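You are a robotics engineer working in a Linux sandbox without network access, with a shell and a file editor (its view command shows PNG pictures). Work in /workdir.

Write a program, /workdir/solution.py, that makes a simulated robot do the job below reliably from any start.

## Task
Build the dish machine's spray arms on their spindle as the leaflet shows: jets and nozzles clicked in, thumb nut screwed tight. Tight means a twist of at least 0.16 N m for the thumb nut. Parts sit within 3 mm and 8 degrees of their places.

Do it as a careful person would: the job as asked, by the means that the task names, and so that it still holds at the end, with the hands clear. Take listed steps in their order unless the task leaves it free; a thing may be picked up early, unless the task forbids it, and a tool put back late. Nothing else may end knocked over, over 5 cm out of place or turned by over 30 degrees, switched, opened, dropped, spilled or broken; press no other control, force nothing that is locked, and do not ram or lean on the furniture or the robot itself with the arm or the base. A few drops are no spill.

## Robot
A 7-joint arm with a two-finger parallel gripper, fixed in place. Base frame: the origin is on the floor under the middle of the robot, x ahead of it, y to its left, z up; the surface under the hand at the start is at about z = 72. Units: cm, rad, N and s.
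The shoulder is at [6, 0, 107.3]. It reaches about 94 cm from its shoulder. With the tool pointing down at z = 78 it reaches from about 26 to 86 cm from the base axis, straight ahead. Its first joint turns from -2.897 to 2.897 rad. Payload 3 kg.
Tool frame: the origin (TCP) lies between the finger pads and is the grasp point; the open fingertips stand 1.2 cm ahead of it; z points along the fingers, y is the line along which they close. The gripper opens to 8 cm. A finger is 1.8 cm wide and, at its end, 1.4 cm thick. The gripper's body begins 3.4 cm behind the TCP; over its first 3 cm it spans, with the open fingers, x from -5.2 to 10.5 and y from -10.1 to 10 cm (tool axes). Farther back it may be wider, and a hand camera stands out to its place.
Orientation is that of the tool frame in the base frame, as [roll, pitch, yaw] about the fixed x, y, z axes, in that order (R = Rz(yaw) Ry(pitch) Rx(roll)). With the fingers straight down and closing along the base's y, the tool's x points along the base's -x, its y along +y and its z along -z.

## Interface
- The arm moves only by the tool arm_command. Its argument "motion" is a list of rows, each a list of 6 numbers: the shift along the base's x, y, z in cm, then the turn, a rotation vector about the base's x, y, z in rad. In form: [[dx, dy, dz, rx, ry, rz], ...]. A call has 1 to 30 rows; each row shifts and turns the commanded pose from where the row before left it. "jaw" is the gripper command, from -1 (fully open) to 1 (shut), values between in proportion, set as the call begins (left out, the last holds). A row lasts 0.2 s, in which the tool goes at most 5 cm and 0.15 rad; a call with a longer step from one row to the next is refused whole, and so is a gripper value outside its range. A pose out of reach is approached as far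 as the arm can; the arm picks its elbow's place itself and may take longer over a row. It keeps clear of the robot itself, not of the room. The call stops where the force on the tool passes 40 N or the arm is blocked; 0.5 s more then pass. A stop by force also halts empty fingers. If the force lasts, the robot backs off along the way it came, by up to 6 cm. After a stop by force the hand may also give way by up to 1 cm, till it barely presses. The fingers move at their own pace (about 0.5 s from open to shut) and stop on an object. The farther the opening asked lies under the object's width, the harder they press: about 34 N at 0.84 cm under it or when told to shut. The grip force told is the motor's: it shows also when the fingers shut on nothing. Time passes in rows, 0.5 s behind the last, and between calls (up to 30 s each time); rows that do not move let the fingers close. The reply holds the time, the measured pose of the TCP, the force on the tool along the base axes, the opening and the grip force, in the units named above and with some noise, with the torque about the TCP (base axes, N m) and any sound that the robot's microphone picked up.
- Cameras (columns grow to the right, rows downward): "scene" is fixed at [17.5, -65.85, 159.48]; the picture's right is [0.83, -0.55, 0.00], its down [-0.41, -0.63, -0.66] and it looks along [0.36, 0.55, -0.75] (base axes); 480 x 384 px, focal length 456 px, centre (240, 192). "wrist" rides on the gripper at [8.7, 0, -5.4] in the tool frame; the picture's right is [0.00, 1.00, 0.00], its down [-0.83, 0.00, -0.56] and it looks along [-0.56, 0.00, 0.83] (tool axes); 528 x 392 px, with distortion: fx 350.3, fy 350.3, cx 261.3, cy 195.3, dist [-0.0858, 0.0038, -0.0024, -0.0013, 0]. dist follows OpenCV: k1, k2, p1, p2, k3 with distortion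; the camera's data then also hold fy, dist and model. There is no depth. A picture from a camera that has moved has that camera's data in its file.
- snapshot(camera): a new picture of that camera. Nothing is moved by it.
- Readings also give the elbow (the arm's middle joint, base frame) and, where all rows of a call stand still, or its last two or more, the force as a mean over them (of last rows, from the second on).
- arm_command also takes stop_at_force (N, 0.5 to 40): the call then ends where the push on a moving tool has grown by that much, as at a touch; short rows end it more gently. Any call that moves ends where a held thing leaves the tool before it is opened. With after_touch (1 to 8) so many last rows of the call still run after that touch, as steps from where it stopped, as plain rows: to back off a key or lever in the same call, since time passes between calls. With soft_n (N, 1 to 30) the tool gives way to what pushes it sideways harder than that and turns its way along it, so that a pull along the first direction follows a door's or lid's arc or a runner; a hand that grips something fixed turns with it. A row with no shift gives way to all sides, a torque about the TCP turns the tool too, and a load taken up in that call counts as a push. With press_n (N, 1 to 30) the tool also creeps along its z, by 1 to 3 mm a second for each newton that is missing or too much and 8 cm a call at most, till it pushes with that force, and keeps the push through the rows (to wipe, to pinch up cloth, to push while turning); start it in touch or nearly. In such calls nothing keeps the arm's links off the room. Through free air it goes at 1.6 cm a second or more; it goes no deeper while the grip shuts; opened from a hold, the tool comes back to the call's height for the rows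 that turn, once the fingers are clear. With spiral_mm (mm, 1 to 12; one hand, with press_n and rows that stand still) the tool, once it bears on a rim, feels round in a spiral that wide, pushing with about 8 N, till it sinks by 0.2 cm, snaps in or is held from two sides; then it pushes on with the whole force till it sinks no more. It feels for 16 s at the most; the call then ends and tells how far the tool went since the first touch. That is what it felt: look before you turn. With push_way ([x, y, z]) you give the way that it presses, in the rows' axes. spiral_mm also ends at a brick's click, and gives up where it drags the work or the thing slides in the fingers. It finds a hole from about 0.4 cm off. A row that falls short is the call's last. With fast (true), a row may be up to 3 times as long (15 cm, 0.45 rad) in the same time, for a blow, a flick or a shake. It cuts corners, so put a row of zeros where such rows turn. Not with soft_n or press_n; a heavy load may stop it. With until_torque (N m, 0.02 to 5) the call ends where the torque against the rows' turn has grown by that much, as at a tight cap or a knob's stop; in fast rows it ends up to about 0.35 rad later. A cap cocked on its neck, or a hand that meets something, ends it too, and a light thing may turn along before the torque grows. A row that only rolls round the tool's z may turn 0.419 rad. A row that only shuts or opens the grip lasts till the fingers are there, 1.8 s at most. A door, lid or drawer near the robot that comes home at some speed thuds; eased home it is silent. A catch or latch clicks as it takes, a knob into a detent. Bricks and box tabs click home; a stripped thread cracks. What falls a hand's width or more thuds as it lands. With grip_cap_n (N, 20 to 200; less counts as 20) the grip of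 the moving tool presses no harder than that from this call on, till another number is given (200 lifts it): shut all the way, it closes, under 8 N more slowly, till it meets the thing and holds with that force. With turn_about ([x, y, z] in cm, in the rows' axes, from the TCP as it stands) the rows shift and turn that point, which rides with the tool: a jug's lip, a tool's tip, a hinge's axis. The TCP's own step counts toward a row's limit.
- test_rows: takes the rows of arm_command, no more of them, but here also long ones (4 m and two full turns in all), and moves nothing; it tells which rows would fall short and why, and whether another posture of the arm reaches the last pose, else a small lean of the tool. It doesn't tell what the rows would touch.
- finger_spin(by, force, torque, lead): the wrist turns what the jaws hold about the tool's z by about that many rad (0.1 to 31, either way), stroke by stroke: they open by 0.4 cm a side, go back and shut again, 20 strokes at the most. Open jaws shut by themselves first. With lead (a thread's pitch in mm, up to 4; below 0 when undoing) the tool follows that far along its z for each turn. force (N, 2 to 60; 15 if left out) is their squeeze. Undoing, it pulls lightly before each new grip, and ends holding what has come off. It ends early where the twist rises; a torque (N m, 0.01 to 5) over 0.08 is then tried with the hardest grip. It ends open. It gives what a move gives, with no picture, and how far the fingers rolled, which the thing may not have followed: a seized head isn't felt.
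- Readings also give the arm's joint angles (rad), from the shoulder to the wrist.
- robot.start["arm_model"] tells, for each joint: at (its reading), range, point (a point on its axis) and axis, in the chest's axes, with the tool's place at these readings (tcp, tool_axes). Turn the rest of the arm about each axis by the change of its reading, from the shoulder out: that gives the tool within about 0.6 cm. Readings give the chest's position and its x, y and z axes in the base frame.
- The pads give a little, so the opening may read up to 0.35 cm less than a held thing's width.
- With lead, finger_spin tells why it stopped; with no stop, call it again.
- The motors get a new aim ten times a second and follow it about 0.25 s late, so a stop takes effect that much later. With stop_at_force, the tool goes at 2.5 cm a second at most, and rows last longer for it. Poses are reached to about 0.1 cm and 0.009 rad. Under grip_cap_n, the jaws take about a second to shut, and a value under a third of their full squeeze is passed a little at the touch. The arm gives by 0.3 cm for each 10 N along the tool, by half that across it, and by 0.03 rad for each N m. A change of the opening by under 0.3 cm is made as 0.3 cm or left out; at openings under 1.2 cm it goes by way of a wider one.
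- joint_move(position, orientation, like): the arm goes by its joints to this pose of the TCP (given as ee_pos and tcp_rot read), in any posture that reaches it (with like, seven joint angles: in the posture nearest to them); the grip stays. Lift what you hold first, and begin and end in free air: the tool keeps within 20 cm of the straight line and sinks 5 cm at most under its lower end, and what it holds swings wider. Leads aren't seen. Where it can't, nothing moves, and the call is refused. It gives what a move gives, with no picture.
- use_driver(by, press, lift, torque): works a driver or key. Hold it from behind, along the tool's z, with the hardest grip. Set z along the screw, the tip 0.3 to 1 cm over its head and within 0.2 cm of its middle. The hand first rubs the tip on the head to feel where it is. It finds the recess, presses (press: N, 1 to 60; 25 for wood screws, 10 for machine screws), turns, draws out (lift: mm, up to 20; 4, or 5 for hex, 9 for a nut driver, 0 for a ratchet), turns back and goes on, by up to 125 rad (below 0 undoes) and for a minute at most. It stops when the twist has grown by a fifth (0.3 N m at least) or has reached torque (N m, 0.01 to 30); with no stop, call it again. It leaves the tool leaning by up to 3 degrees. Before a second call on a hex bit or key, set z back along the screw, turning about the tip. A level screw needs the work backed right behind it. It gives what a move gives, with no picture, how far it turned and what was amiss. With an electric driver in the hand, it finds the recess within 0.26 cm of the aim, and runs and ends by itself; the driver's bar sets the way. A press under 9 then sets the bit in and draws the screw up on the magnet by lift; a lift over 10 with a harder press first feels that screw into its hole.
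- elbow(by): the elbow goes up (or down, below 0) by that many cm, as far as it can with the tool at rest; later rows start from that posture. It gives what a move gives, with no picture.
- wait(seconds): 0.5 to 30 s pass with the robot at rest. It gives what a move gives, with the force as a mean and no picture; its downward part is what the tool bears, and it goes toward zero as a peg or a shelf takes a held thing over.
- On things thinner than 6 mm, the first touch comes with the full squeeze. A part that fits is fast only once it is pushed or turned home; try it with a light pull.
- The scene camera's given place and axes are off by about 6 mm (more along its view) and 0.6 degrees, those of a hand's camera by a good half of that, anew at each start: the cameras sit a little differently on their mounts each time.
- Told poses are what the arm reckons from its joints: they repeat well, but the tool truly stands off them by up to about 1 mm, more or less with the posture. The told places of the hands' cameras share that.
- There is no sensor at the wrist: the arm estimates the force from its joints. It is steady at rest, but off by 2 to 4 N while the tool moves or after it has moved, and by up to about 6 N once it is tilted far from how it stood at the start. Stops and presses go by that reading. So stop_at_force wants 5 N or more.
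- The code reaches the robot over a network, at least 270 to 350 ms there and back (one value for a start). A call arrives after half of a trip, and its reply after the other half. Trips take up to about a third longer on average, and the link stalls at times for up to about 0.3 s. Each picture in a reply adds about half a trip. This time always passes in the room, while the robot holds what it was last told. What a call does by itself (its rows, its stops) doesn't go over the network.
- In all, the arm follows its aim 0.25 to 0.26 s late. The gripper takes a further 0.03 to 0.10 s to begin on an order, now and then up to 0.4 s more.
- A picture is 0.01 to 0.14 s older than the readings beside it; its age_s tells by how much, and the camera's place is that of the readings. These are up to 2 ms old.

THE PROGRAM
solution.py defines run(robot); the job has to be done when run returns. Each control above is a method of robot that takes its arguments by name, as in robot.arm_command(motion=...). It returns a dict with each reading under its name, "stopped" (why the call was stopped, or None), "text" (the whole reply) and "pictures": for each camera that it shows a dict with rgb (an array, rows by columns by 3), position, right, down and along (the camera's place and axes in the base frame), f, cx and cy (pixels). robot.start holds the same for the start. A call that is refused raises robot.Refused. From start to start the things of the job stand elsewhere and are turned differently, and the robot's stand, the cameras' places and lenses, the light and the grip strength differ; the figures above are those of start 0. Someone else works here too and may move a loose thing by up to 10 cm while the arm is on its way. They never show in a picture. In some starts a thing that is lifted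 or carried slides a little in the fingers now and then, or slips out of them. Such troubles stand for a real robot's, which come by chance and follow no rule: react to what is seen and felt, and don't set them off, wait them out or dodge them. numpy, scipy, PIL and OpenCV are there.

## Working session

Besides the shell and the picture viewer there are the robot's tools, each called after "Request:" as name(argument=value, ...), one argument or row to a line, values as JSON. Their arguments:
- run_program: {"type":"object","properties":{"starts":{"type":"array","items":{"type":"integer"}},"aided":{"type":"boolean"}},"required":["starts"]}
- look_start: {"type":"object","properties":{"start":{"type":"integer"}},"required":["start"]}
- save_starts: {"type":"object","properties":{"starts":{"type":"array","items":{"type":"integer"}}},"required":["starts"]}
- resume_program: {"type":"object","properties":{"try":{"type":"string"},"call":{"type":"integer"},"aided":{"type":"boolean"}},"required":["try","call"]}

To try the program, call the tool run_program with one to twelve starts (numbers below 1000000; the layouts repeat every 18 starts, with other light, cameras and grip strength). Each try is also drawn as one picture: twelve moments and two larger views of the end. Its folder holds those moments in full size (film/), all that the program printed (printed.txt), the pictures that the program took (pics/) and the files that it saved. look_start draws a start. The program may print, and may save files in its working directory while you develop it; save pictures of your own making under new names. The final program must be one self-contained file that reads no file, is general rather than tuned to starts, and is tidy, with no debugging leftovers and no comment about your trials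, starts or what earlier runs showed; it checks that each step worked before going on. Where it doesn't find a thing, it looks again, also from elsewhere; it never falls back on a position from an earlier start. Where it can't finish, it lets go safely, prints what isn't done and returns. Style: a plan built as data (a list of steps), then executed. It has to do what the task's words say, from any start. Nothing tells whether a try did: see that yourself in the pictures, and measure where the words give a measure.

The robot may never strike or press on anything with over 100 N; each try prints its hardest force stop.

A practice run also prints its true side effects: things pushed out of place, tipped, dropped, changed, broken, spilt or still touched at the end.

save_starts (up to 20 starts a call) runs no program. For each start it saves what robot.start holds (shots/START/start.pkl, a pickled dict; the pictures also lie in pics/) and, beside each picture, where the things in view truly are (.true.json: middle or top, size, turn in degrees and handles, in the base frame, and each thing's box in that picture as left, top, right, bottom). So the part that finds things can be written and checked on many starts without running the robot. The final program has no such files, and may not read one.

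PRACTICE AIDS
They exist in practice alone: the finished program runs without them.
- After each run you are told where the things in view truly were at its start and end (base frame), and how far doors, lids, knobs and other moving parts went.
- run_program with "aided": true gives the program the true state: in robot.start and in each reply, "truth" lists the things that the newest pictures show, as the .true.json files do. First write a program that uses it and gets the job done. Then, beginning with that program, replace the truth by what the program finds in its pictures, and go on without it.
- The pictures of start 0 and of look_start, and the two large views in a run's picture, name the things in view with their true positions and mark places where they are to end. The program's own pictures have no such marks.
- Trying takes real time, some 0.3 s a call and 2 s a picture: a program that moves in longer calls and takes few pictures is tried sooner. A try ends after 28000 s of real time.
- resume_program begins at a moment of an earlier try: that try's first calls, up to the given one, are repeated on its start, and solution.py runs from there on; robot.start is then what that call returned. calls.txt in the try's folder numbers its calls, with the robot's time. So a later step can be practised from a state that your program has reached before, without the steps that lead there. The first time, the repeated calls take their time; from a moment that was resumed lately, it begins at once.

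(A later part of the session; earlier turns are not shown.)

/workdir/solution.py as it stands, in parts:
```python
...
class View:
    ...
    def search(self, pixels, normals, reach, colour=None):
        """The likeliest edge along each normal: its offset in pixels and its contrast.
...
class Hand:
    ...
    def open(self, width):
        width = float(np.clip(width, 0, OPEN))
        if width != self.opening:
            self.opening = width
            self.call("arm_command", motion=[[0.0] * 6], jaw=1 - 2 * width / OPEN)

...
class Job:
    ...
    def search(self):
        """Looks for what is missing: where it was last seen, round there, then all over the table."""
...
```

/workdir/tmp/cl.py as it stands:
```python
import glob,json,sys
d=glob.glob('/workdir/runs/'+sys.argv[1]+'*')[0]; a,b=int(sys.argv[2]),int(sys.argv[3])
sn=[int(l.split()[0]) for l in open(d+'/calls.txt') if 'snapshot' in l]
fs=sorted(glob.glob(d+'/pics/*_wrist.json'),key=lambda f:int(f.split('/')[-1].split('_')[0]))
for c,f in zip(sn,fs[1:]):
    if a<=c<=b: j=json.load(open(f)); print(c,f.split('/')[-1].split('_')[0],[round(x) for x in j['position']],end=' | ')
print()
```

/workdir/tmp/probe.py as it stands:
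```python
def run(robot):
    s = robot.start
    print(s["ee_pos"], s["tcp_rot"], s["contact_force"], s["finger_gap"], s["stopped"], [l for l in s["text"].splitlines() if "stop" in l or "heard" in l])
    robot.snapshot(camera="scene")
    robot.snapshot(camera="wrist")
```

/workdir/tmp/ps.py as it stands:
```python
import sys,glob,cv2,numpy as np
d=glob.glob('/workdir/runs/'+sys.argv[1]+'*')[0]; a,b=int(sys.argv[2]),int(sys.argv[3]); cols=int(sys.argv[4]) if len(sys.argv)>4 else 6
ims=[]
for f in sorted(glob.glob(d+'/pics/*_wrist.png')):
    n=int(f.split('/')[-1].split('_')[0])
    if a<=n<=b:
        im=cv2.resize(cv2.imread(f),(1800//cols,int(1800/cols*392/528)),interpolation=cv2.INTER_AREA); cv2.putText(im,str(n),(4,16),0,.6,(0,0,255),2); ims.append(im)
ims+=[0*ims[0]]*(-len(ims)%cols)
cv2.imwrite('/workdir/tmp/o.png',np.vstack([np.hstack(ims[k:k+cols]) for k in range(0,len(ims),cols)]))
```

Request:
run_program(
  starts=[449,450,451,452,453,454,455,456,457,458,459,460],
)

```text
start 449: the program ran to its end; ended at 1632 s after 700 calls; force stops 0; side effects: none; picture: runs/063_start449/film.png
truly, at the start (base frame, cm): arm bearing middle [30.6, 61.7, 74.4], turned 13.0 degrees; wash arm middle [41.2, 74.1, 73.2], turned -53.0 degrees; arm spacer middle [61.8, 51.7, 73.1], turned 14.0 degrees; rinse arm middle [77.7, 36.1, 73.0], turned 124.0 degrees; thrust washer middle [71.6, 27.8, 74.8], turned -45.0 degrees; red jet middle [10.7, 65.2, 73.0], turned -70.0 degrees; blue jet middle [38.4, 48.3, 73.0], turned -89.0 degrees; blue jet middle [47.6, 38.6, 73.0], turned 109.0 degrees; red jet middle [24.0, 43.8, 73.0], turned -85.0 degrees; rinse nozzle middle [77.8, 20.8, 72.7], turned -57.0 degrees; rinse nozzle middle [42.0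, 50.9, 72.7], turned 113.0 degrees; rinse nozzle middle [54.8, 35.5, 72.7], turned -55.0 degrees; rinse nozzle middle [54.0, 30.4, 72.7], turned 19.0 degrees; thumb nut middle [57.9, 45.7, 72.8], turned 159.0 degrees
truly, at the end (base frame, cm): wash arm middle [51.3, 49.9, 77.7], turned -44.0 degrees; arm spacer middle [51.3, 49.9, 80.0], turned -49.0 degrees; rinse arm middle [51.2, 49.9, 82.1], turned -134.0 degrees; thrust washer middle [51.2, 49.8, 83.3], turned -8.0 degrees; red jet middle [42.2, 58.5, 78.6], turned 136.0 degrees; blue jet middle [56.0, 45.4, 78.6], turned -166.0 degrees; blue jet middle [46.6, 54.4, 78.6], turned -99.0 degrees; red jet middle [60.3, 41.3, 78.6], turned -127.0 degrees; rinse nozzle middle [55.1, 53.7, 82.9], turned 126.0 degrees; rinse nozzle middle [43.5, 42.0, 82.9], turned -141.0 degrees; rinse nozzle middle [58.9, 57.7, 82.9], turned 83.0 degrees; rinse nozzle middle [47.4, 45.9, 82.8], turned 125.0 degrees; thumb nut middle [51.3, 49.8, 84.4], turned 166.0 degrees; jet rack middle [30.8, 65.2, 73.2], turned -42.0 degrees; nozzle rack middle [66.8, 28.6, 73.3], turned -45.0 degrees; spray arm leaflet middle [75.5, 66.9, 85.3], turned -41.0 degrees
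The spray arms are built.

start 450: the program ran to its end; ended at 1958 s after 794 calls; force stops 0; side effects: none; picture: runs/063_start450/film.png
truly, at the start (base frame, cm): arm bearing middle [52.3, 11.9, 72.5], turned 104.0 degrees; wash arm middle [76.1, 16.5, 73.2], turned -74.0 degrees; arm spacer middle [71.1, -13.4, 73.4], turned 20.0 degrees; rinse arm middle [79.2, -28.4, 73.0], turned -82.0 degrees; thrust washer middle [65.8, -40.5, 74.8], turned -92.0 degrees; red jet middle [59.2, -0.4, 73.0], turned 99.0 degrees; blue jet middle [69.6, -17.7, 73.0], turned -134.0 degrees; blue jet middle [51.2, -6.9, 73.0], turned 3.0 degrees; red jet middle [37.7, 20.1, 73.0], turned 179.0 degrees; rinse nozzle middle [82.7, -10.7, 72.7], turned -169.0 degrees; rinse nozzle middle [51.7, -25.4, 72.7], turned 150.0 degrees; rinse nozzle middle [55.8, -46.4, 72.7], turned 25.0 degrees; rinse nozzle middle [69.4, -48.0, 72.7], turned 120.0 degrees; thumb nut middle [86.5, -31.5, 72.8], turned -93.0 degrees
truly, at the end (base frame, cm): wash arm middle [66.4, -6.0, 77.7], turned -89.0 degrees; arm spacer middle [66.4, -6.0, 80.0], turned -41.0 degrees; rinse arm middle [66.5, -6.0, 82.1], turned 2.0 degrees; thrust washer middle [66.5, -6.1, 83.3], turned -55.0 degrees; red jet middle [66.2, 6.5, 78.6], turned -123.0 degrees; blue jet middle [66.3, 0.5, 78.6], turned 173.0 degrees; blue jet middle [66.6, -12.5, 78.6], turned 160.0 degrees; red jet middle [66.7, -18.5, 78.6], turned -164.0 degrees; rinse nozzle middle [61.0, -6.2, 82.9], turned 104.0 degrees; rinse nozzle middle [71.9, -5.9, 82.9], turned 12.0 degrees; rinse nozzle middle [77.4, -5.7, 82.9], turned 51.0 degrees; rinse nozzle middle [55.5, -6.4, 82.9], turned -161.0 degrees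; thumb nut middle [66.5, -6.0, 84.4], turned -68.0 degrees; nozzle rack middle [63.1, -36.4, 73.3], turned -92.0 degrees; spray arm leaflet middle [96.4, -2.0, 85.3], turned -88.0 degrees; jet rack middle [60.8, 21.8, 73.2], turned -97.0 degrees
Hitch: the arm did not get through: stopped in row 20: the held thing left the tool; the commanded pose is now the measured one
Hitch: the nozzle has fallen out of its socket
Hitch: the nut is not where it was
The spray arms are built.

start 451: the program ran to its end; ended at 1648 s after 672 calls; force stops 0; side effects: none; picture: runs/063_start451/film.png
truly, at the start (base frame, cm): arm bearing middle [44.1, -31.8, 74.4], turned -48.0 degrees; wash arm middle [64.1, -46.0, 73.2], turned 59.0 degrees; arm spacer middle [34.9, -40.8, 73.1], turned 50.0 degrees; rinse arm middle [29.8, -79.1, 73.0], turned -108.0 degrees; thrust washer middle [17.2, -63.5, 74.8], turned -127.0 degrees; red jet middle [61.8, -30.4, 73.0], turned 113.0 degrees; blue jet middle [28.7, -41.4, 73.0], turned 79.0 degrees; blue jet middle [38.7, -43.2, 73.0], turned 39.0 degrees; red jet middle [43.3, -50.0, 73.0], turned 47.0 degrees; rinse nozzle middle [41.3, -57.7, 73.3], turned 116.0 degrees; rinse nozzle middle [44.7, -61.6, 72.7], turned -147.0 degrees; rinse nozzle middle [7.0, -77.5, 72.7], turned 15.0 degrees; rinse nozzle middle [31.7, -61.4, 72.7], turned 10.0 degrees; thumb nut middle [34.6, -51.2, 72.9], turned 12.0 degrees; nozzle rack middle [17.4, -58.6, 73.3], turned -127.0 degrees
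truly, at the end (base frame, cm): wash arm middle [39.2, -54.8, 77.7], turned 46.0 degrees; arm spacer middle [39.2, -54.8, 80.0], turned 16.0 degrees; rinse arm middle [39.2, -54.8, 82.1], turned -43.0 degrees; thrust washer middle [39.2, -54.8, 83.3], turned -105.0 degrees; red jet middle [30.5, -63.7, 78.6], turned 152.0 degrees; blue jet middle [43.7, -50.1, 78.6], turned 135.0 degrees; blue jet middle [34.6, -59.4, 78.6], turned 171.0 degrees; red jet middle [47.9, -45.8, 78.6], turned 57.0 degrees; rinse nozzle middle [43.2, -58.5, 82.9], turned -82.0 degrees; rinse nozzle middle [31.2, -47.2, 82.9], turned 176.0 degrees; rinse nozzle middle [35.2, -51.0, 82.8], turned 46.0 degrees; rinse nozzle middle [47.2, -62.3, 82.9], turned 28.0 degrees; thumb nut middle [39.2, -54.8, 84.4], turned 45.0 degrees; nozzle rack middle [17.4, -58.6, 73.3], turned -127.0 degrees; jet rack middle [47.0, -26.7, 73.2], turned -122.0 degrees; spray arm leaflet middle [57.4, -78.9, 85.3], turned -136.0 degrees
Hitch: there is no way to grip the nozzle
Hitch: the arm did not get through: stopped in row 4: the held thing left the tool; the commanded pose is now the measured one
The spray arms are built.

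start 452: the program ran to its end; ended at 1442 s after 587 calls; force stops 0; side effects: none; picture: runs/063_start452/film.png
truly, at the start (base frame, cm): arm bearing middle [52.6, 28.2, 72.5], turned -112.0 degrees; wash arm middle [73.4, 14.0, 73.2], turned -89.0 degrees; arm spacer middle [81.5, -1.1, 73.1], turned -102.0 degrees; rinse arm middle [73.4, -36.4, 73.0], turned -92.0 degrees; thrust washer middle [64.7, -43.4, 74.8], turned -67.0 degrees; red jet middle [53.8, -4.2, 73.0], turned -108.0 degrees; blue jet middle [81.1, 19.5, 73.0], turned 87.0 degrees; blue jet middle [63.8, -0.9, 73.0], turned 46.0 degrees; red jet middle [62.5, -22.0, 73.0], turned 46.0 degrees; rinse nozzle middle [57.7, -23.9, 72.7], turned 162.0 degrees; rinse nozzle middle [80.1, -37.3, 72.7], turned -16.0 degrees; rinse nozzle middle [68.4, -17.5, 72.7], turned 12.0 degrees; rinse nozzle middle [74.6, -17.4, 72.7], turned 166.0 degrees; thumb nut middle [74.7, -12.6, 72.8], turned 170.0 degrees
truly, at the end (base frame, cm): wash arm middle [66.6, -11.0, 77.7], turned -91.0 degrees; arm spacer middle [66.5, -11.0, 80.0], turned -65.0 degrees; rinse arm middle [66.5, -11.0, 82.1], turned 0.0 degrees; thrust washer middle [66.5, -11.0, 83.3], turned -45.0 degrees; red jet middle [66.3, -23.5, 78.6], turned -31.0 degrees; blue jet middle [66.5, -17.5, 78.6], turned -173.0 degrees; blue jet middle [66.7, -4.5, 78.6], turned 168.0 degrees; red jet middle [66.8, 1.5, 78.6], turned 158.0 degrees; rinse nozzle middle [55.5, -11.1, 82.9], turned -171.0 degrees; rinse nozzle middle [61.1, -11.0, 82.9], turned -76.0 degrees; rinse nozzle middle [77.5, -11.0, 82.9], turned -77.0 degrees; rinse nozzle middle [72.0, -11.0, 82.9], turned -86.0 degrees; thumb nut middle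 [66.5, -11.0, 84.4], turned -131.0 degrees; jet rack middle [62.5, 15.0, 73.2], turned -90.0 degrees; spray arm leaflet middle [95.5, -3.9, 85.3], turned -93.0 degrees
The spray arms are built.

start 453: the program ran to its end; ended at 1533 s after 622 calls; force stops 0; side effects: none; picture: runs/063_start453/film.png
truly, at the start (base frame, cm): arm bearing middle [58.3, 24.9, 72.5], turned 139.0 degrees; wash arm middle [72.2, 2.8, 73.2], turned 88.0 degrees; arm spacer middle [57.7, -23.8, 73.1], turned 74.0 degrees; rinse arm middle [65.5, -43.4, 73.0], turned -90.0 degrees; thrust washer middle [51.5, -42.6, 74.8], turned -56.0 degrees; red jet middle [46.2, 8.8, 73.0], turned -165.0 degrees; blue jet middle [42.8, -21.7, 73.0], turned 88.0 degrees; blue jet middle [70.9, -20.8, 73.0], turned 168.0 degrees; red jet middle [47.1, -13.1, 73.0], turned -71.0 degrees; rinse nozzle middle [63.7, -10.6, 72.7], turned 61.0 degrees; rinse nozzle middle [73.2, -50.0, 72.7], turned 151.0 degrees; rinse nozzle middle [52.7, -24.4, 72.7], turned 61.0 degrees; rinse nozzle middle [51.2, -57.6, 72.7], turned 144.0 degrees; thumb nut middle [65.6, -21.9, 72.8], turned -12.0 degrees; jet rack middle [57.5, 10.0, 73.2], turned -90.0 degrees; nozzle rack middle [46.9, -40.8, 73.3], turned -56.0 degrees
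truly, at the end (base frame, cm): wash arm middle [61.5, -16.0, 77.7], turned 89.0 degrees; arm spacer middle [61.5, -16.0, 80.0], turned 143.0 degrees; rinse arm middle [61.4, -16.0, 82.1], turned 2.0 degrees; thrust washer middle [61.5, -16.0, 83.3], turned -20.0 degrees; red jet middle [61.3, -28.5, 78.6], turned -22.0 degrees; blue jet middle [61.4, -22.5, 78.6], turned -151.0 degrees; blue jet middle [61.5, -9.5, 78.6], turned 148.0 degrees; red jet middle [61.6, -3.5, 78.6], turned 123.0 degrees; rinse nozzle middle [72.4, -15.7, 82.9], turned -17.0 degrees; rinse nozzle middle [56.0, -16.2, 82.9], turned -81.0 degrees; rinse nozzle middle [66.9, -15.8, 82.9], turned 63.0 degrees; rinse nozzle middle [50.5, -16.3, 82.9], turned 160.0 degrees; thumb nut middle [61.5, -16.0, 84.4], turned 1.0 degrees; nozzle rack middle [46.9, -40.8, 73.3], turned -56.0 degrees; jet rack middle [57.5, 10.0, 73.2], turned -90.0 degrees; spray arm leaflet middle [90.9, -28.7, 85.3], turned -90.0 degrees
Hitch: the arm did not get through: stopped in row 11: the held thing left the tool; the commanded pose is now the measured one
The spray arms are built.

start 454: the program ran to its end; ended at 1468 s after 660 calls; force stops 10, the hardest at 77 N; side effects: none; picture: runs/063_start454/film.png
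truly, at the start (base frame, cm): arm bearing middle [56.8, 21.1, 74.4], turned 101.0 degrees; wash arm middle [68.5, 20.0, 73.2], turned -90.0 degrees; arm spacer middle [51.5, -5.0, 73.1], turned 7.0 degrees; rinse arm middle [69.6, -42.7, 73.0], turned -102.0 degrees; thrust washer middle [60.2, -38.3, 74.8], turned -88.0 degrees; red jet middle [76.0, 14.8, 73.0], turned 166.0 degrees; blue jet middle [42.1, 11.6, 73.0], turned -48.0 degrees; blue jet middle [44.4, 24.8, 73.0], turned -64.0 degrees; red jet middle [77.0, -6.1, 73.0], turned 13.0 degrees; rinse nozzle middle [50.5, 3.1, 72.7], turned 129.0 degrees; rinse nozzle middle [65.3, -5.7, 73.3], turned 131.0 degrees; rinse nozzle middle [48.6, -41.1, 72.7], turned 179.0 degrees; rinse nozzle middle [50.5, -24.8, 72.7], turned 164.0 degrees; thumb nut middle [52.0, -32.1, 74.7], turned 40.0 degrees; jet rack middle [58.5, 18.1, 73.2], turned -90.0 degrees
truly, at the end (base frame, cm): wash arm middle [61.4, -6.0, 77.7], turned -90.0 degrees; arm spacer middle [61.5, -5.9, 80.0], turned 64.0 degrees; rinse arm middle [61.5, -5.9, 82.1], turned 2.0 degrees; thrust washer middle [61.6, -6.0, 83.3], turned -45.0 degrees; red jet middle [61.3, -18.5, 78.6], turned -29.0 degrees; blue jet middle [61.5, 0.5, 78.6], turned 169.0 degrees; blue jet middle [61.4, -12.5, 78.6], turned 180.0 degrees; red jet middle [61.5, 6.5, 78.6], turned 160.0 degrees; rinse nozzle middle [67.0, -5.7, 82.9], turned 74.0 degrees; rinse nozzle middle [56.0, -6.2, 82.8], turned -40.0 degrees; rinse nozzle middle [72.5, -5.5, 83.0], turned -30.0 degrees; rinse nozzle middle [50.5, -6.4, 82.9], turned 144.0 degrees; thumb nut middle [52.0, -32.1, 74.7], turned 40.0 degrees; spray arm leaflet middle [91.8, -4.7, 85.3], turned -91.0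 degrees; nozzle rack middle [57.3, -34.3, 73.3], turned -88.0 degrees
Hitch: the arm did not get through: stopped in row 4: the held thing left the tool; the commanded pose is now the measured one
Hitch: the arm did not get through: stopped in row 2: the force on the tool passed its limit at 50 N (the readings are from after the stop); the commanded pose is now the measured one
Hitch: the arm did not get through: stopped in row 2: the force on the tool passed its limit at 51 N (the readings are from after the stop); the commanded pose is now the measured one
Hitch: the arm did not get through: stopped in row 2: the force on the tool passed its limit at 63 N (the readings are from after the stop); the commanded pose is now the measured one
Hitch: the arm did not get through: stopped in row 2: the force on the tool passed its limit at 62 N (the readings are from after the stop); the commanded pose is now the measured one
Hitch: the arm did not get through: stopped in row 2: the force on the tool passed its limit at 56 N (the readings are from after the stop); the commanded pose is now the measured one
Hitch: the washer has slipped out of the fingers
Hitch: not found: washer
Hitch: not found: washer
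Not done: washer on the spindle; thumb nut screwed tight; arms still crossed

start 455: the program ran to its end; ended at 1389 s after 586 calls; force stops 0; side effects: none; picture: runs/063_start455/film.png
truly, at the start (base frame, cm): arm bearing middle [50.4, -0.5, 72.5], turned -12.0 degrees; wash arm middle [77.2, 9.6, 73.2], turned 81.0 degrees; arm spacer middle [51.0, 5.0, 73.1], turned 178.0 degrees; rinse arm middle [72.0, -43.1, 73.0], turned -93.0 degrees; thrust washer middle [64.2, -48.6, 74.8], turned -94.0 degrees; red jet middle [45.6, 20.0, 73.0], turned -139.0 degrees; blue jet middle [71.6, -8.4, 73.3], turned 141.0 degrees; blue jet middle [76.8, -19.9, 73.0], turned -133.0 degrees; red jet middle [56.9, 25.9, 73.0], turned -21.0 degrees; rinse nozzle middle [77.2, -27.0, 72.7], turned 19.0 degrees; rinse nozzle middle [52.5, -33.1, 72.7], turned 134.0 degrees; rinse nozzle middle [78.3, -47.2, 72.7], turned -179.0 degrees; rinse nozzle middle [69.7, -24.2, 72.7], turned -157.0 degrees; thumb nut middle [65.5, -35.0, 74.7], turned 33.0 degrees; nozzle rack middle [61.7, -44.5, 73.3], turned -94.0 degrees
truly, at the end (base frame, cm): wash arm middle [66.6, -16.0, 77.7], turned 89.0 degrees; arm spacer middle [66.6, -16.0, 80.0], turned -156.0 degrees; rinse arm middle [66.5, -16.0, 82.1], turned 0.0 degrees; thrust washer middle [66.6, -16.0, 83.3], turned -63.0 degrees; red jet middle [66.8, -3.5, 78.6], turned 179.0 degrees; blue jet middle [66.7, -9.5, 78.6], turned -19.0 degrees; blue jet middle [66.4, -22.5, 78.6], turned -171.0 degrees; red jet middle [66.3, -28.5, 78.6], turned -91.0 degrees; rinse nozzle middle [72.0, -16.0, 82.9], turned -110.0 degrees; rinse nozzle middle [61.0, -15.9, 82.8], turned -93.0 degrees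; rinse nozzle middle [55.5, -15.9, 82.9], turned 164.0 degrees; rinse nozzle middle [77.5, -16.1, 82.9], turned -74.0 degrees; thumb nut middle [66.5, -16.0, 84.4], turned 54.0 degrees; jet rack middle [62.1, 6.7, 73.2], turned -77.0 degrees; spray arm leaflet middle [94.0, -18.6, 85.3], turned -88.0 degrees; nozzle rack middle [61.7, -44.5, 73.3], turned -94.0 degrees
The spray arms are built.

start 456: the program ran to its end; ended at 1525 s after 615 calls; force stops 0; side effects: none; picture: runs/063_start456/film.png
truly, at the start (base frame, cm): arm bearing middle [38.0, 48.4, 72.5], turned 70.0 degrees; wash arm middle [43.6, 69.4, 73.2], turned 135.0 degrees; arm spacer middle [42.0, 53.6, 73.4], turned 44.0 degrees; rinse arm middle [82.3, 39.5, 73.0], turned -44.0 degrees; thrust washer middle [77.3, 27.4, 74.8], turned -58.0 degrees; red jet middle [58.1, 63.4, 73.0], turned 80.0 degrees; blue jet middle [28.1, 50.0, 73.0], turned -51.0 degrees; blue jet middle [65.9, 45.8, 73.0], turned 119.0 degrees; red jet middle [53.9, 56.1, 73.0], turned -73.0 degrees; rinse nozzle middle [61.4, 19.2, 72.7], turned 25.0 degrees; rinse nozzle middle [57.6, 23.3, 72.7], turned 41.0 degrees; rinse nozzle middle [54.6, 26.4, 72.7], turned -159.0 degrees; rinse nozzle middle [71.2, 10.6, 72.7], turned 57.0 degrees; thumb nut middle [63.2, 40.9, 72.8], turned -89.0 degrees
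truly, at the end (base frame, cm): wash arm middle [54.8, 46.4, 77.7], turned 136.0 degrees; arm spacer middle [54.8, 46.4, 80.0], turned -32.0 degrees; rinse arm middle [54.8, 46.4, 82.1], turned -133.0 degrees; thrust washer middle [54.7, 46.3, 83.3], turned -29.0 degrees; red jet middle [63.9, 37.7, 78.6], turned -149.0 degrees; blue jet middle [50.1, 50.9, 78.6], turned -141.0 degrees; blue jet middle [59.5, 41.9, 78.6], turned -105.0 degrees; red jet middle [45.8, 55.0, 78.6], turned -78.0 degrees; rinse nozzle middle [62.4, 54.3, 82.9], turned 105.0 degrees; rinse nozzle middle [58.6, 50.4, 82.9], turned 136.0 degrees; rinse nozzle middle [47.3, 38.4, 82.9], turned -103.0 degrees; rinse nozzle middle [51.1, 42.4, 82.9], turned 141.0 degrees; thumb nut middle [54.8, 46.3, 84.4], turned -75.0 degrees; jet rack middle [33.6, 61.9, 73.2], turned -45.0 degrees; spray arm leaflet middle [76.1, 66.0, 85.3], turned -44.0 degrees; nozzle rack middle [72.8, 29.3, 73.3], turned -58.0 degrees
Hitch: the arm did not get through: stopped in row 5: the held thing left the tool; the commanded pose is now the measured one
Hitch: the nozzle has slid in the fingers
The spray arms are built.

start 457: the program ran to its end; ended at 1521 s after 622 calls; force stops 0; side effects: none; picture: runs/063_start457/film.png
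truly, at the start (base frame, cm): arm bearing middle [73.6, -39.5, 72.5], turned -56.0 degrees; wash arm middle [65.4, -36.8, 73.2], turned -135.0 degrees; arm spacer middle [39.9, -44.4, 73.1], turned -114.0 degrees; rinse arm middle [29.5, -74.5, 73.0], turned -137.0 degrees; thrust washer middle [20.6, -72.0, 74.8], turned -136.0 degrees; red jet middle [50.2, -53.6, 73.0], turned 90.0 degrees; blue jet middle [37.7, -36.3, 73.0], turned 66.0 degrees; blue jet middle [32.8, -38.7, 73.0], turned -130.0 degrees; red jet middle [56.6, -18.1, 73.0], turned -69.0 degrees; rinse nozzle middle [21.8, -48.9, 72.7], turned 32.0 degrees; rinse nozzle middle [32.4, -51.7, 72.7], turned 39.0 degrees; rinse nozzle middle [15.8, -54.7, 72.7], turned 142.0 degrees; rinse nozzle middle [8.4, -62.3, 72.7], turned 47.0 degrees; thumb nut middle [35.2, -59.6, 72.8], turned -121.0 degrees
truly, at the end (base frame, cm): wash arm middle [42.7, -51.3, 77.7], turned -44.0 degrees; arm spacer middle [42.9, -51.3, 80.0], turned -143.0 degrees; rinse arm middle [42.7, -51.2, 82.1], turned -137.0 degrees; thrust washer middle [42.8, -51.3, 83.3], turned -114.0 degrees; red jet middle [51.7, -60.0, 78.6], turned 57.0 degrees; blue jet middle [38.1, -46.7, 78.6], turned 47.0 degrees; blue jet middle [47.4, -55.8, 78.6], turned 34.0 degrees; red jet middle [33.8, -42.5, 78.6], turned 136.0 degrees; rinse nozzle middle [46.7, -47.4, 82.9], turned 133.0 degrees; rinse nozzle middle [38.8, -55.0, 82.9], turned 130.0 degrees; rinse nozzle middle [34.8, -58.8, 82.9], turned -173.0 degrees; rinse nozzle middle [50.7, -43.7, 82.9], turned 27.0 degrees; thumb nut middle [42.8, -51.2, 84.4], turned -99.0 degrees; jet rack middle [58.3, -30.0, 73.2], turned -135.0 degrees; spray arm leaflet middle [65.5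, -67.2, 85.3], turned -136.0 degrees; nozzle rack middle [21.6, -67.2, 73.3], turned -136.0 degrees
Hitch: the fingers met something on their way to the wash arm
Hitch: the wash arm is not where it was
The spray arms are built.

start 458: the program ran to its end; ended at 1517 s after 673 calls; force stops 0; side effects: none; picture: runs/063_start458/film.png
truly, at the start (base frame, cm): arm bearing middle [49.8, 19.1, 72.5], turned 116.0 degrees; wash arm middle [62.7, 5.8, 73.2], turned -170.0 degrees; arm spacer middle [71.7, 15.9, 73.1], turned -65.0 degrees; rinse arm middle [44.5, -27.8, 73.0], turned 64.0 degrees; thrust washer middle [65.3, -31.0, 74.8], turned -90.0 degrees; red jet middle [51.4, 36.7, 73.0], turned 42.0 degrees; blue jet middle [64.4, 38.8, 73.0], turned 125.0 degrees; blue jet middle [76.4, 20.6, 73.0], turned 175.0 degrees; red jet middle [54.1, -2.5, 73.0], turned 149.0 degrees; rinse nozzle middle [54.8, -7.7, 72.7], turned -125.0 degrees; rinse nozzle middle [70.7, -14.3, 72.7], turned 0.0 degrees; rinse nozzle middle [78.0, -21.4, 72.7], turned -86.0 degrees; rinse nozzle middle [72.7, -33.6, 72.7], turned 71.0 degrees; thumb nut middle [68.4, -39.9, 72.8], turned -30.0 degrees
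truly, at the end (base frame, cm): wash arm middle [66.4, -1.0, 77.7], turned 91.0 degrees; arm spacer middle [66.5, -1.0, 80.0], turned -106.0 degrees; rinse arm middle [66.5, -1.1, 82.1], turned -178.0 degrees; thrust washer middle [66.6, -1.0, 83.3], turned -52.0 degrees; red jet middle [66.7, -13.5, 78.6], turned -149.0 degrees; blue jet middle [66.3, 5.5, 78.6], turned -179.0 degrees; blue jet middle [66.6, -7.5, 78.6], turned -179.0 degrees; red jet middle [66.2, 11.5, 78.6], turned 180.0 degrees; rinse nozzle middle [77.4, -0.7, 83.0], turned 153.0 degrees; rinse nozzle middle [72.0, -0.9, 82.9], turned 75.0 degrees; rinse nozzle middle [55.5, -1.4, 82.9], turned -129.0 degrees; rinse nozzle middle [61.0, -1.2, 82.8], turned 91.0 degrees; thumb nut middle [66.5, -1.0, 84.4], turned 14.0 degrees; spray arm leaflet middle [91.4, -9.9, 85.3], turned -87.0 degrees; jet rack middle [62.5, 25.0, 73.2], turned -90.0 degrees; nozzle rack middle [62.5, -27.0, 73.3], turned -90.0 degrees
Hitch: the nozzle is not where it was
The spray arms are built.

start 459: the program ran to its end; ended at 1521 s after 590 calls; force stops 0; side effects: none; picture: runs/063_start459/film.png
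truly, at the start (base frame, cm): arm bearing middle [44.3, 64.9, 72.5], turned -53.0 degrees; wash arm middle [44.7, 75.9, 73.2], turned 135.0 degrees; arm spacer middle [36.3, 58.9, 75.0], turned -33.0 degrees; rinse arm middle [75.3, 42.8, 73.0], turned 150.0 degrees; thrust washer middle [71.6, 27.8, 74.8], turned -45.0 degrees; red jet middle [14.0, 67.4, 73.0], turned 145.0 degrees; blue jet middle [46.7, 57.2, 73.0], turned 118.0 degrees; blue jet middle [41.9, 54.2, 73.0], turned -8.0 degrees; red jet middle [23.2, 55.3, 73.0], turned -92.0 degrees; rinse nozzle middle [74.9, 31.6, 72.7], turned -170.0 degrees; rinse nozzle middle [59.8, 21.8, 72.7], turned -156.0 degrees; rinse nozzle middle [81.2, 25.2, 72.7], turned 10.0 degrees; rinse nozzle middle [60.0, 39.6, 72.7], turned 32.0 degrees; thumb nut middle [68.4, 17.7, 73.4], turned -8.0 degrees
truly, at the end (base frame, cm): wash arm middle [51.3, 49.9, 77.7], turned -43.0 degrees; arm spacer middle [51.3, 49.9, 80.0], turned -90.0 degrees; rinse arm middle [51.3, 49.9, 82.1], turned 47.0 degrees; thrust washer middle [51.2, 49.8, 83.3], turned -20.0 degrees; red jet middle [60.4, 41.4, 78.6], turned -133.0 degrees; blue jet middle [56.1, 45.5, 78.6], turned -126.0 degrees; blue jet middle [46.5, 54.3, 78.6], turned -175.0 degrees; red jet middle [42.2, 58.4, 78.6], turned 132.0 degrees; rinse nozzle middle [47.5, 45.9, 82.9], turned 139.0 degrees; rinse nozzle middle [55.1, 53.9, 82.9], turned 156.0 degrees; rinse nozzle middle [58.8, 57.9, 82.9], turned 99.0 degrees; rinse nozzle middle [43.8, 41.9, 82.9], turned -121.0 degrees; thumb nut middle [51.3, 49.9, 84.4], turned 135.0 degrees; jet rack middle [31.7, 66.9, 73.2], turned -27.0 degrees; nozzle rack middle [66.8, 28.7, 73.3], turned -45.0 degrees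; spray arm leaflet middle [70.4, 71.6, 85.3], turned -47.0 degrees
Hitch: the arm did not get through: stopped in row 7: the held thing left the tool; the commanded pose is now the measured one
Hitch: no grip on the washer holds good on a closer look
The spray arms are built.

start 460: the program ran to its end; ended at 1620 s after 683 calls; force stops 0; side effects: none; picture: runs/063_start460/film.png
truly, at the start (base frame, cm): arm bearing middle [47.5, 74.9, 72.5], turned -6.0 degrees; wash arm middle [19.1, 62.9, 73.2], turned 45.0 degrees; arm spacer middle [23.1, 56.3, 73.1], turned 13.0 degrees; rinse arm middle [56.0, 35.7, 73.0], turned -179.0 degrees; thrust washer middle [78.7, 20.7, 74.8], turned -45.0 degrees; red jet middle [40.5, 40.1, 73.0], turned -55.0 degrees; blue jet middle [43.9, 65.3, 73.0], turned 14.0 degrees; blue jet middle [51.4, 62.6, 73.0], turned -40.0 degrees; red jet middle [55.9, 55.6, 73.0], turned -113.0 degrees; rinse nozzle middle [79.8, 31.5, 72.7], turned -38.0 degrees; rinse nozzle middle [84.8, 32.3, 72.7], turned 14.0 degrees; rinse nozzle middle [67.5, 43.5, 72.7], turned -103.0 degrees; rinse nozzle middle [76.0, 7.7, 72.7], turned -133.0 degrees; thumb nut middle [73.7, 31.2, 73.4], turned -117.0 degrees
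truly, at the end (base frame, cm): wash arm middle [58.4, 42.8, 77.7], turned -44.0 degrees; arm spacer middle [58.4, 42.8, 80.0], turned -80.0 degrees; rinse arm middle [58.3, 42.8, 82.1], turned 47.0 degrees; thrust washer middle [58.3, 42.7, 83.3], turned -8.0 degrees; red jet middle [67.4, 34.2, 78.6], turned -104.0 degrees; blue jet middle [63.1, 38.3, 78.6], turned -128.0 degrees; blue jet middle [53.7, 47.3, 78.6], turned -160.0 degrees; red jet middle [49.4, 51.5, 78.6], turned 170.0 degrees; rinse nozzle middle [50.8, 34.8, 82.9], turned -129.0 degrees; rinse nozzle middle [54.6, 38.8, 82.9], turned 134.0 degrees; rinse nozzle middle [65.9, 50.8, 82.9], turned 92.0 degrees; rinse nozzle middle [62.1, 46.8, 82.9], turned -168.0 degrees; thumb nut middle [58.3, 42.8, 84.4], turned -60.0 degrees; spray arm leaflet middle [77.2, 58.5, 85.3], turned -46.0 degrees; jet rack middle [37.1, 58.3, 73.2], turned -45.0 degrees; nozzle rack middle [73.9, 21.5, 73.3], turned -45.0 degrees
Hitch: the arm did not get through: stopped in row 6: the held thing left the tool; the commanded pose is now the measured one
Hitch: the arm did not get through: stopped in row 30: the held thing left the tool; the commanded pose is now the measured one
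The spray arms are built.
```

```bash
cd /workdir; d=runs/063_start454; grep -n "" $d/calls.txt | sed -n 548,600p | cut -d: -f2 | tr '\n' ';'; echo; python tmp/cl.py 063_start454 530 610
```

```text
548 1246.3 s arm_command;549 1249.6 s arm_command;550 1251.0 s arm_command;551 1252.4 s arm_command;552 1254.1 s arm_command;553 1255.5 s arm_command;554 1257.0 s arm_command;555 1258.8 s arm_command;556 1260.3 s arm_command;557 1261.7 s arm_command;558 1263.7 s arm_command;559 1265.1 s arm_command;560 1266.6 s arm_command;561 1268.4 s arm_command;562 1269.8 s arm_command;563 1271.5 s arm_command;564 1273.4 s arm_command;565 1274.9 s arm_command;566 1276.3 s arm_command;567 1278.2 s arm_command;568 1279.3 s arm_command;569 1280.6 s arm_command;570 1282.5 s arm_command;571 1283.7 s arm_command;572 1285.5 s arm_command;573 1286.7 s arm_command;574 1288.6 s arm_command;575 1289.8 s arm_command;576 1291.8 s arm_command;577 1293.1 s arm_command;578 1298.8 s arm_command;579 1300.2 s arm_command;580 1300.6 s snapshot;581 1302.4 s arm_command;582 1305.6 s arm_command;583 1307.0 s arm_command;584 1307.3 s snapshot;585 1313.4 s arm_command;586 1313.7 s snapshot;587 1318.7 s arm_command;588 1319.0 s snapshot;589 1323.2 s arm_command;590 1323.5 s snapshot;591 1326.6 s arm_command;592 1326.9 s snapshot;593 1331.3 s arm_command;594 1331.6 s snapshot;595 1337.1 s arm_command;596 1337.5 s snapshot;597 1340.5 s arm_command;598 1340.8 s snapshot;599 1344.0 s arm_command;600 1344.3 s snapshot;
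534 583 [60, -21, 108] | 537 586 [54, -44, 91] | 539 588 [54, -44, 85] | 544 593 [54, -44, 86] | 546 595 [61, -15, 94] | 580 630 [33, -40, 83] | 584 634 [32, -38, 104] | 586 636 [48, -59, 98] | 588 639 [57, -38, 105] | 590 641 [29, -32, 101] | 592 643 [12, -41, 101] | 594 645 [40, -59, 105] | 596 647 [38, -15, 111] | 598 649 [41, 4, 111] | 600 651 [34, 22, 111] | 602 653 [53, 31, 111] | 604 655 [61, 6, 111] | 606 657 [58, -19, 111] | 608 659 [32, -50, 111] | 610 661 [17, -33, 111] | 
```

View /workdir/runs/063_start454/film.png

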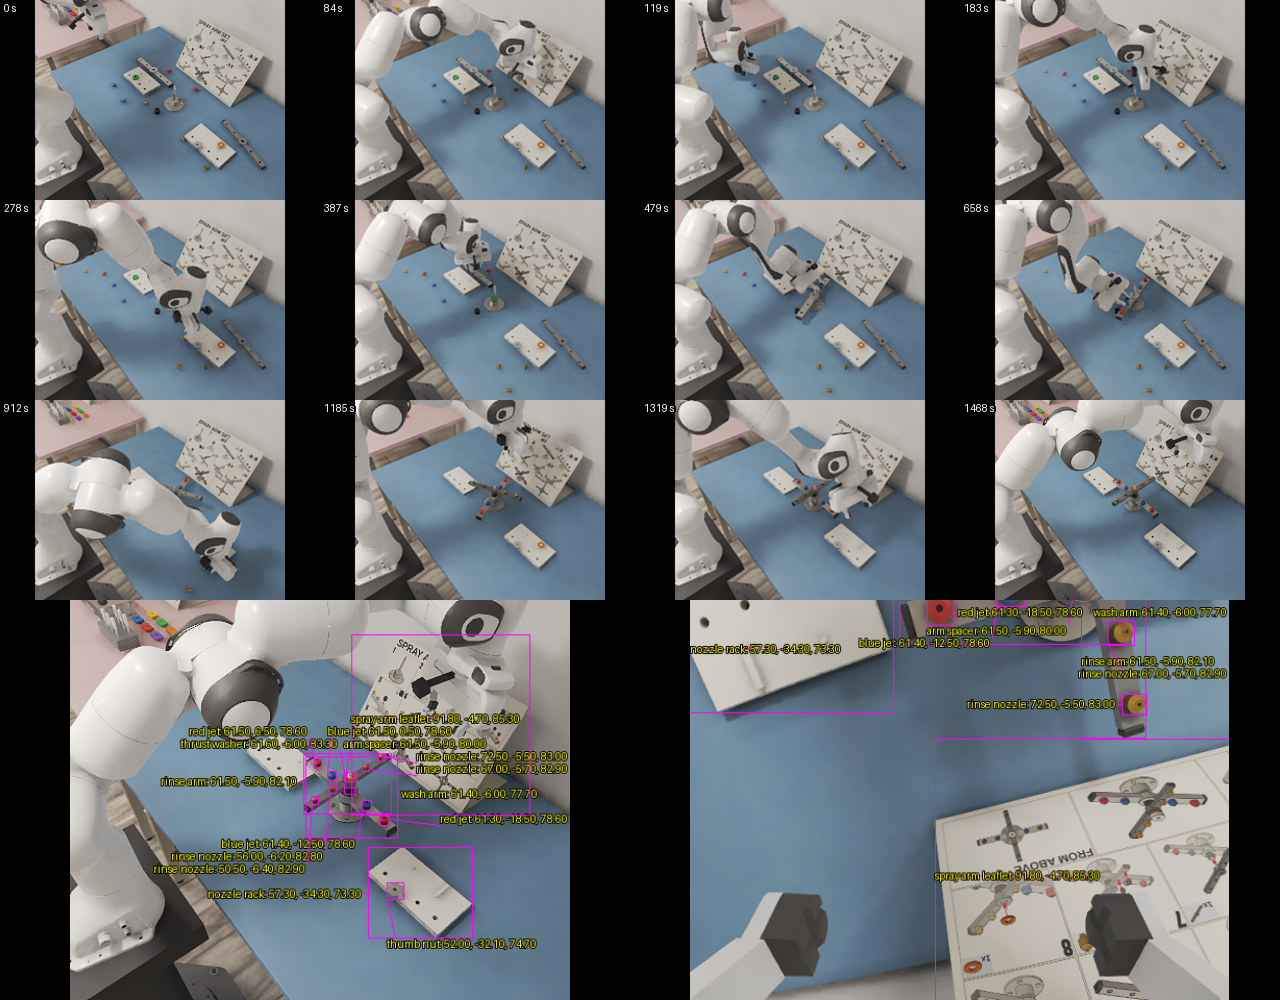

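```bash
cd /workdir && python tmp/ps.py 063_start454 586 634 3; sed -n 540,549p runs/063_start454/calls.txt | tr '\n' ';'; cp tmp/probe.py solution.py
```

```text
540 1230.5 s arm_command;541 1233.7 s arm_command;542 1235.5 s arm_command;543 1237.7 s arm_command;544 1238.0 s snapshot;545 1242.3 s arm_command;546 1242.7 s snapshot;547 1244.7 s arm_command;548 1246.3 s arm_command;549 1249.6 s arm_command;
```

View /workdir/tmp/o.png

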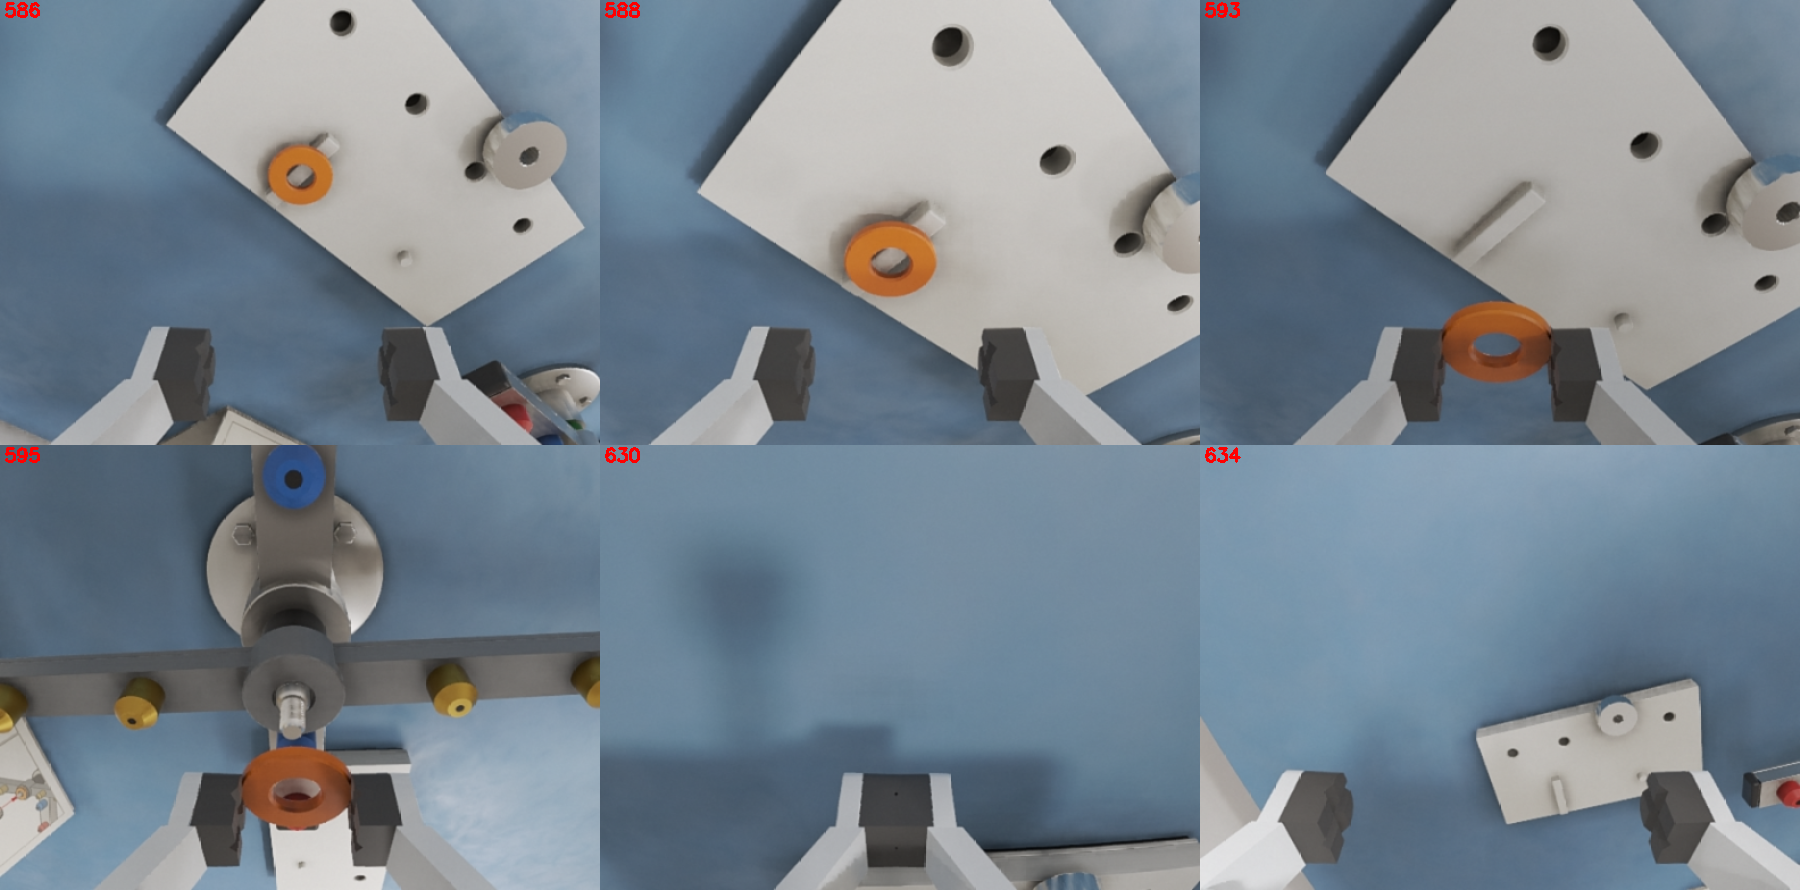

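Request:
resume_program(
  try="063_start454",
  call=549,
)

```text
start 454: the program ran to its end; ended at 1251 s after 2 calls; force stops 0; side effects: none; picture: runs/064_start454/film.png
truly, at the start (base frame, cm): arm bearing middle [56.8, 21.1, 74.4], turned 101.0 degrees; wash arm middle [68.5, 20.0, 73.2], turned -90.0 degrees; arm spacer middle [51.5, -5.0, 73.1], turned 7.0 degrees; rinse arm middle [69.6, -42.7, 73.0], turned -102.0 degrees; thrust washer middle [60.2, -38.3, 74.8], turned -88.0 degrees; red jet middle [76.0, 14.8, 73.0], turned 166.0 degrees; blue jet middle [42.1, 11.6, 73.0], turned -48.0 degrees; blue jet middle [44.4, 24.8, 73.0], turned -64.0 degrees; red jet middle [77.0, -6.1, 73.0], turned 13.0 degrees; rinse nozzle middle [50.5, 3.1, 72.7], turned 129.0 degrees; rinse nozzle middle [65.3, -5.7, 73.3], turned 131.0 degrees; rinse nozzle middle [48.6, -41.1, 72.7], turned 179.0 degrees; rinse nozzle middle [50.5, -24.8, 72.7], turned 164.0 degrees; thumb nut middle [52.0, -32.1, 74.7], turned 40.0 degrees; jet rack middle [58.5, 18.1, 73.2], turned -90.0 degrees
truly, at the end (base frame, cm): wash arm middle [61.4, -6.0, 77.7], turned -90.0 degrees; arm spacer middle [61.5, -5.9, 80.0], turned 64.0 degrees; rinse arm middle [61.5, -5.9, 82.1], turned 2.0 degrees; thrust washer middle [61.6, -6.0, 83.3], turned -45.0 degrees; red jet middle [61.3, -18.5, 78.6], turned -29.0 degrees; blue jet middle [61.4, -12.5, 78.6], turned 180.0 degrees; red jet middle [61.5, 6.5, 78.6], turned 160.0 degrees; rinse nozzle middle [67.0, -5.7, 82.9], turned 74.0 degrees; rinse nozzle middle [56.0, -6.2, 82.8], turned -40.0 degrees; rinse nozzle middle [72.5, -5.5, 83.0], turned -30.0 degrees; rinse nozzle middle [50.5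, -6.4, 82.9], turned 144.0 degrees; thumb nut middle [52.0, -32.1, 74.7], turned 40.0 degrees; jet rack middle [58.5, 18.1, 73.2], turned -90.0 degrees; spray arm leaflet middle [91.8, -4.7, 85.3], turned -91.0 degrees; nozzle rack middle [57.3, -34.3, 73.3], turned -88.0 degrees
[61.51, -6.06, 84.83] [-3.135, 0.011, -1.571] [-1.0, -0.9, 6.6] 0.75 stopped in row 12: the held thing left the tool; the commanded pose is now the measured one ['stopped in row 12: the held thing left the tool; the commanded pose is now the measured one']
```

```bash
cd /workdir && cp final_063.py solution.py; python - <<'E'
import glob,re
n=0
for f in sorted(glob.glob('runs/0[3-6]*/log.txt')):
    g0=None; last=None
    for l in open(f):
        m=re.search(r'#(\d+) (arm_co|finger|joint_|elbow) (\{.*?\}) .*gap=([\d.]+)',l)
        if not m: continue
        g=float(m[4])
        if "'jaw'" in m[3] or m[2]=='finger':
            g0=g if re.search(r"jaw': (np.float64\()?1\.0",m[3]) and g>0.5 else None; last=g; n+=g0 is not None
        elif g0 and abs(g-last)>0.15:
            if g>0.1: print(f.split('/')[1],m[1],'g0',g0,'->',g,'left' if 'left the tool' in l else '')
            last=g
print(n,'grips')
E
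```

```text
032_start187 441 g0 1.63 -> 1.41 
035_start202 72 g0 1.6 -> 1.33 
042_start305 607 g0 2.19 -> 1.35 
935 grips
```

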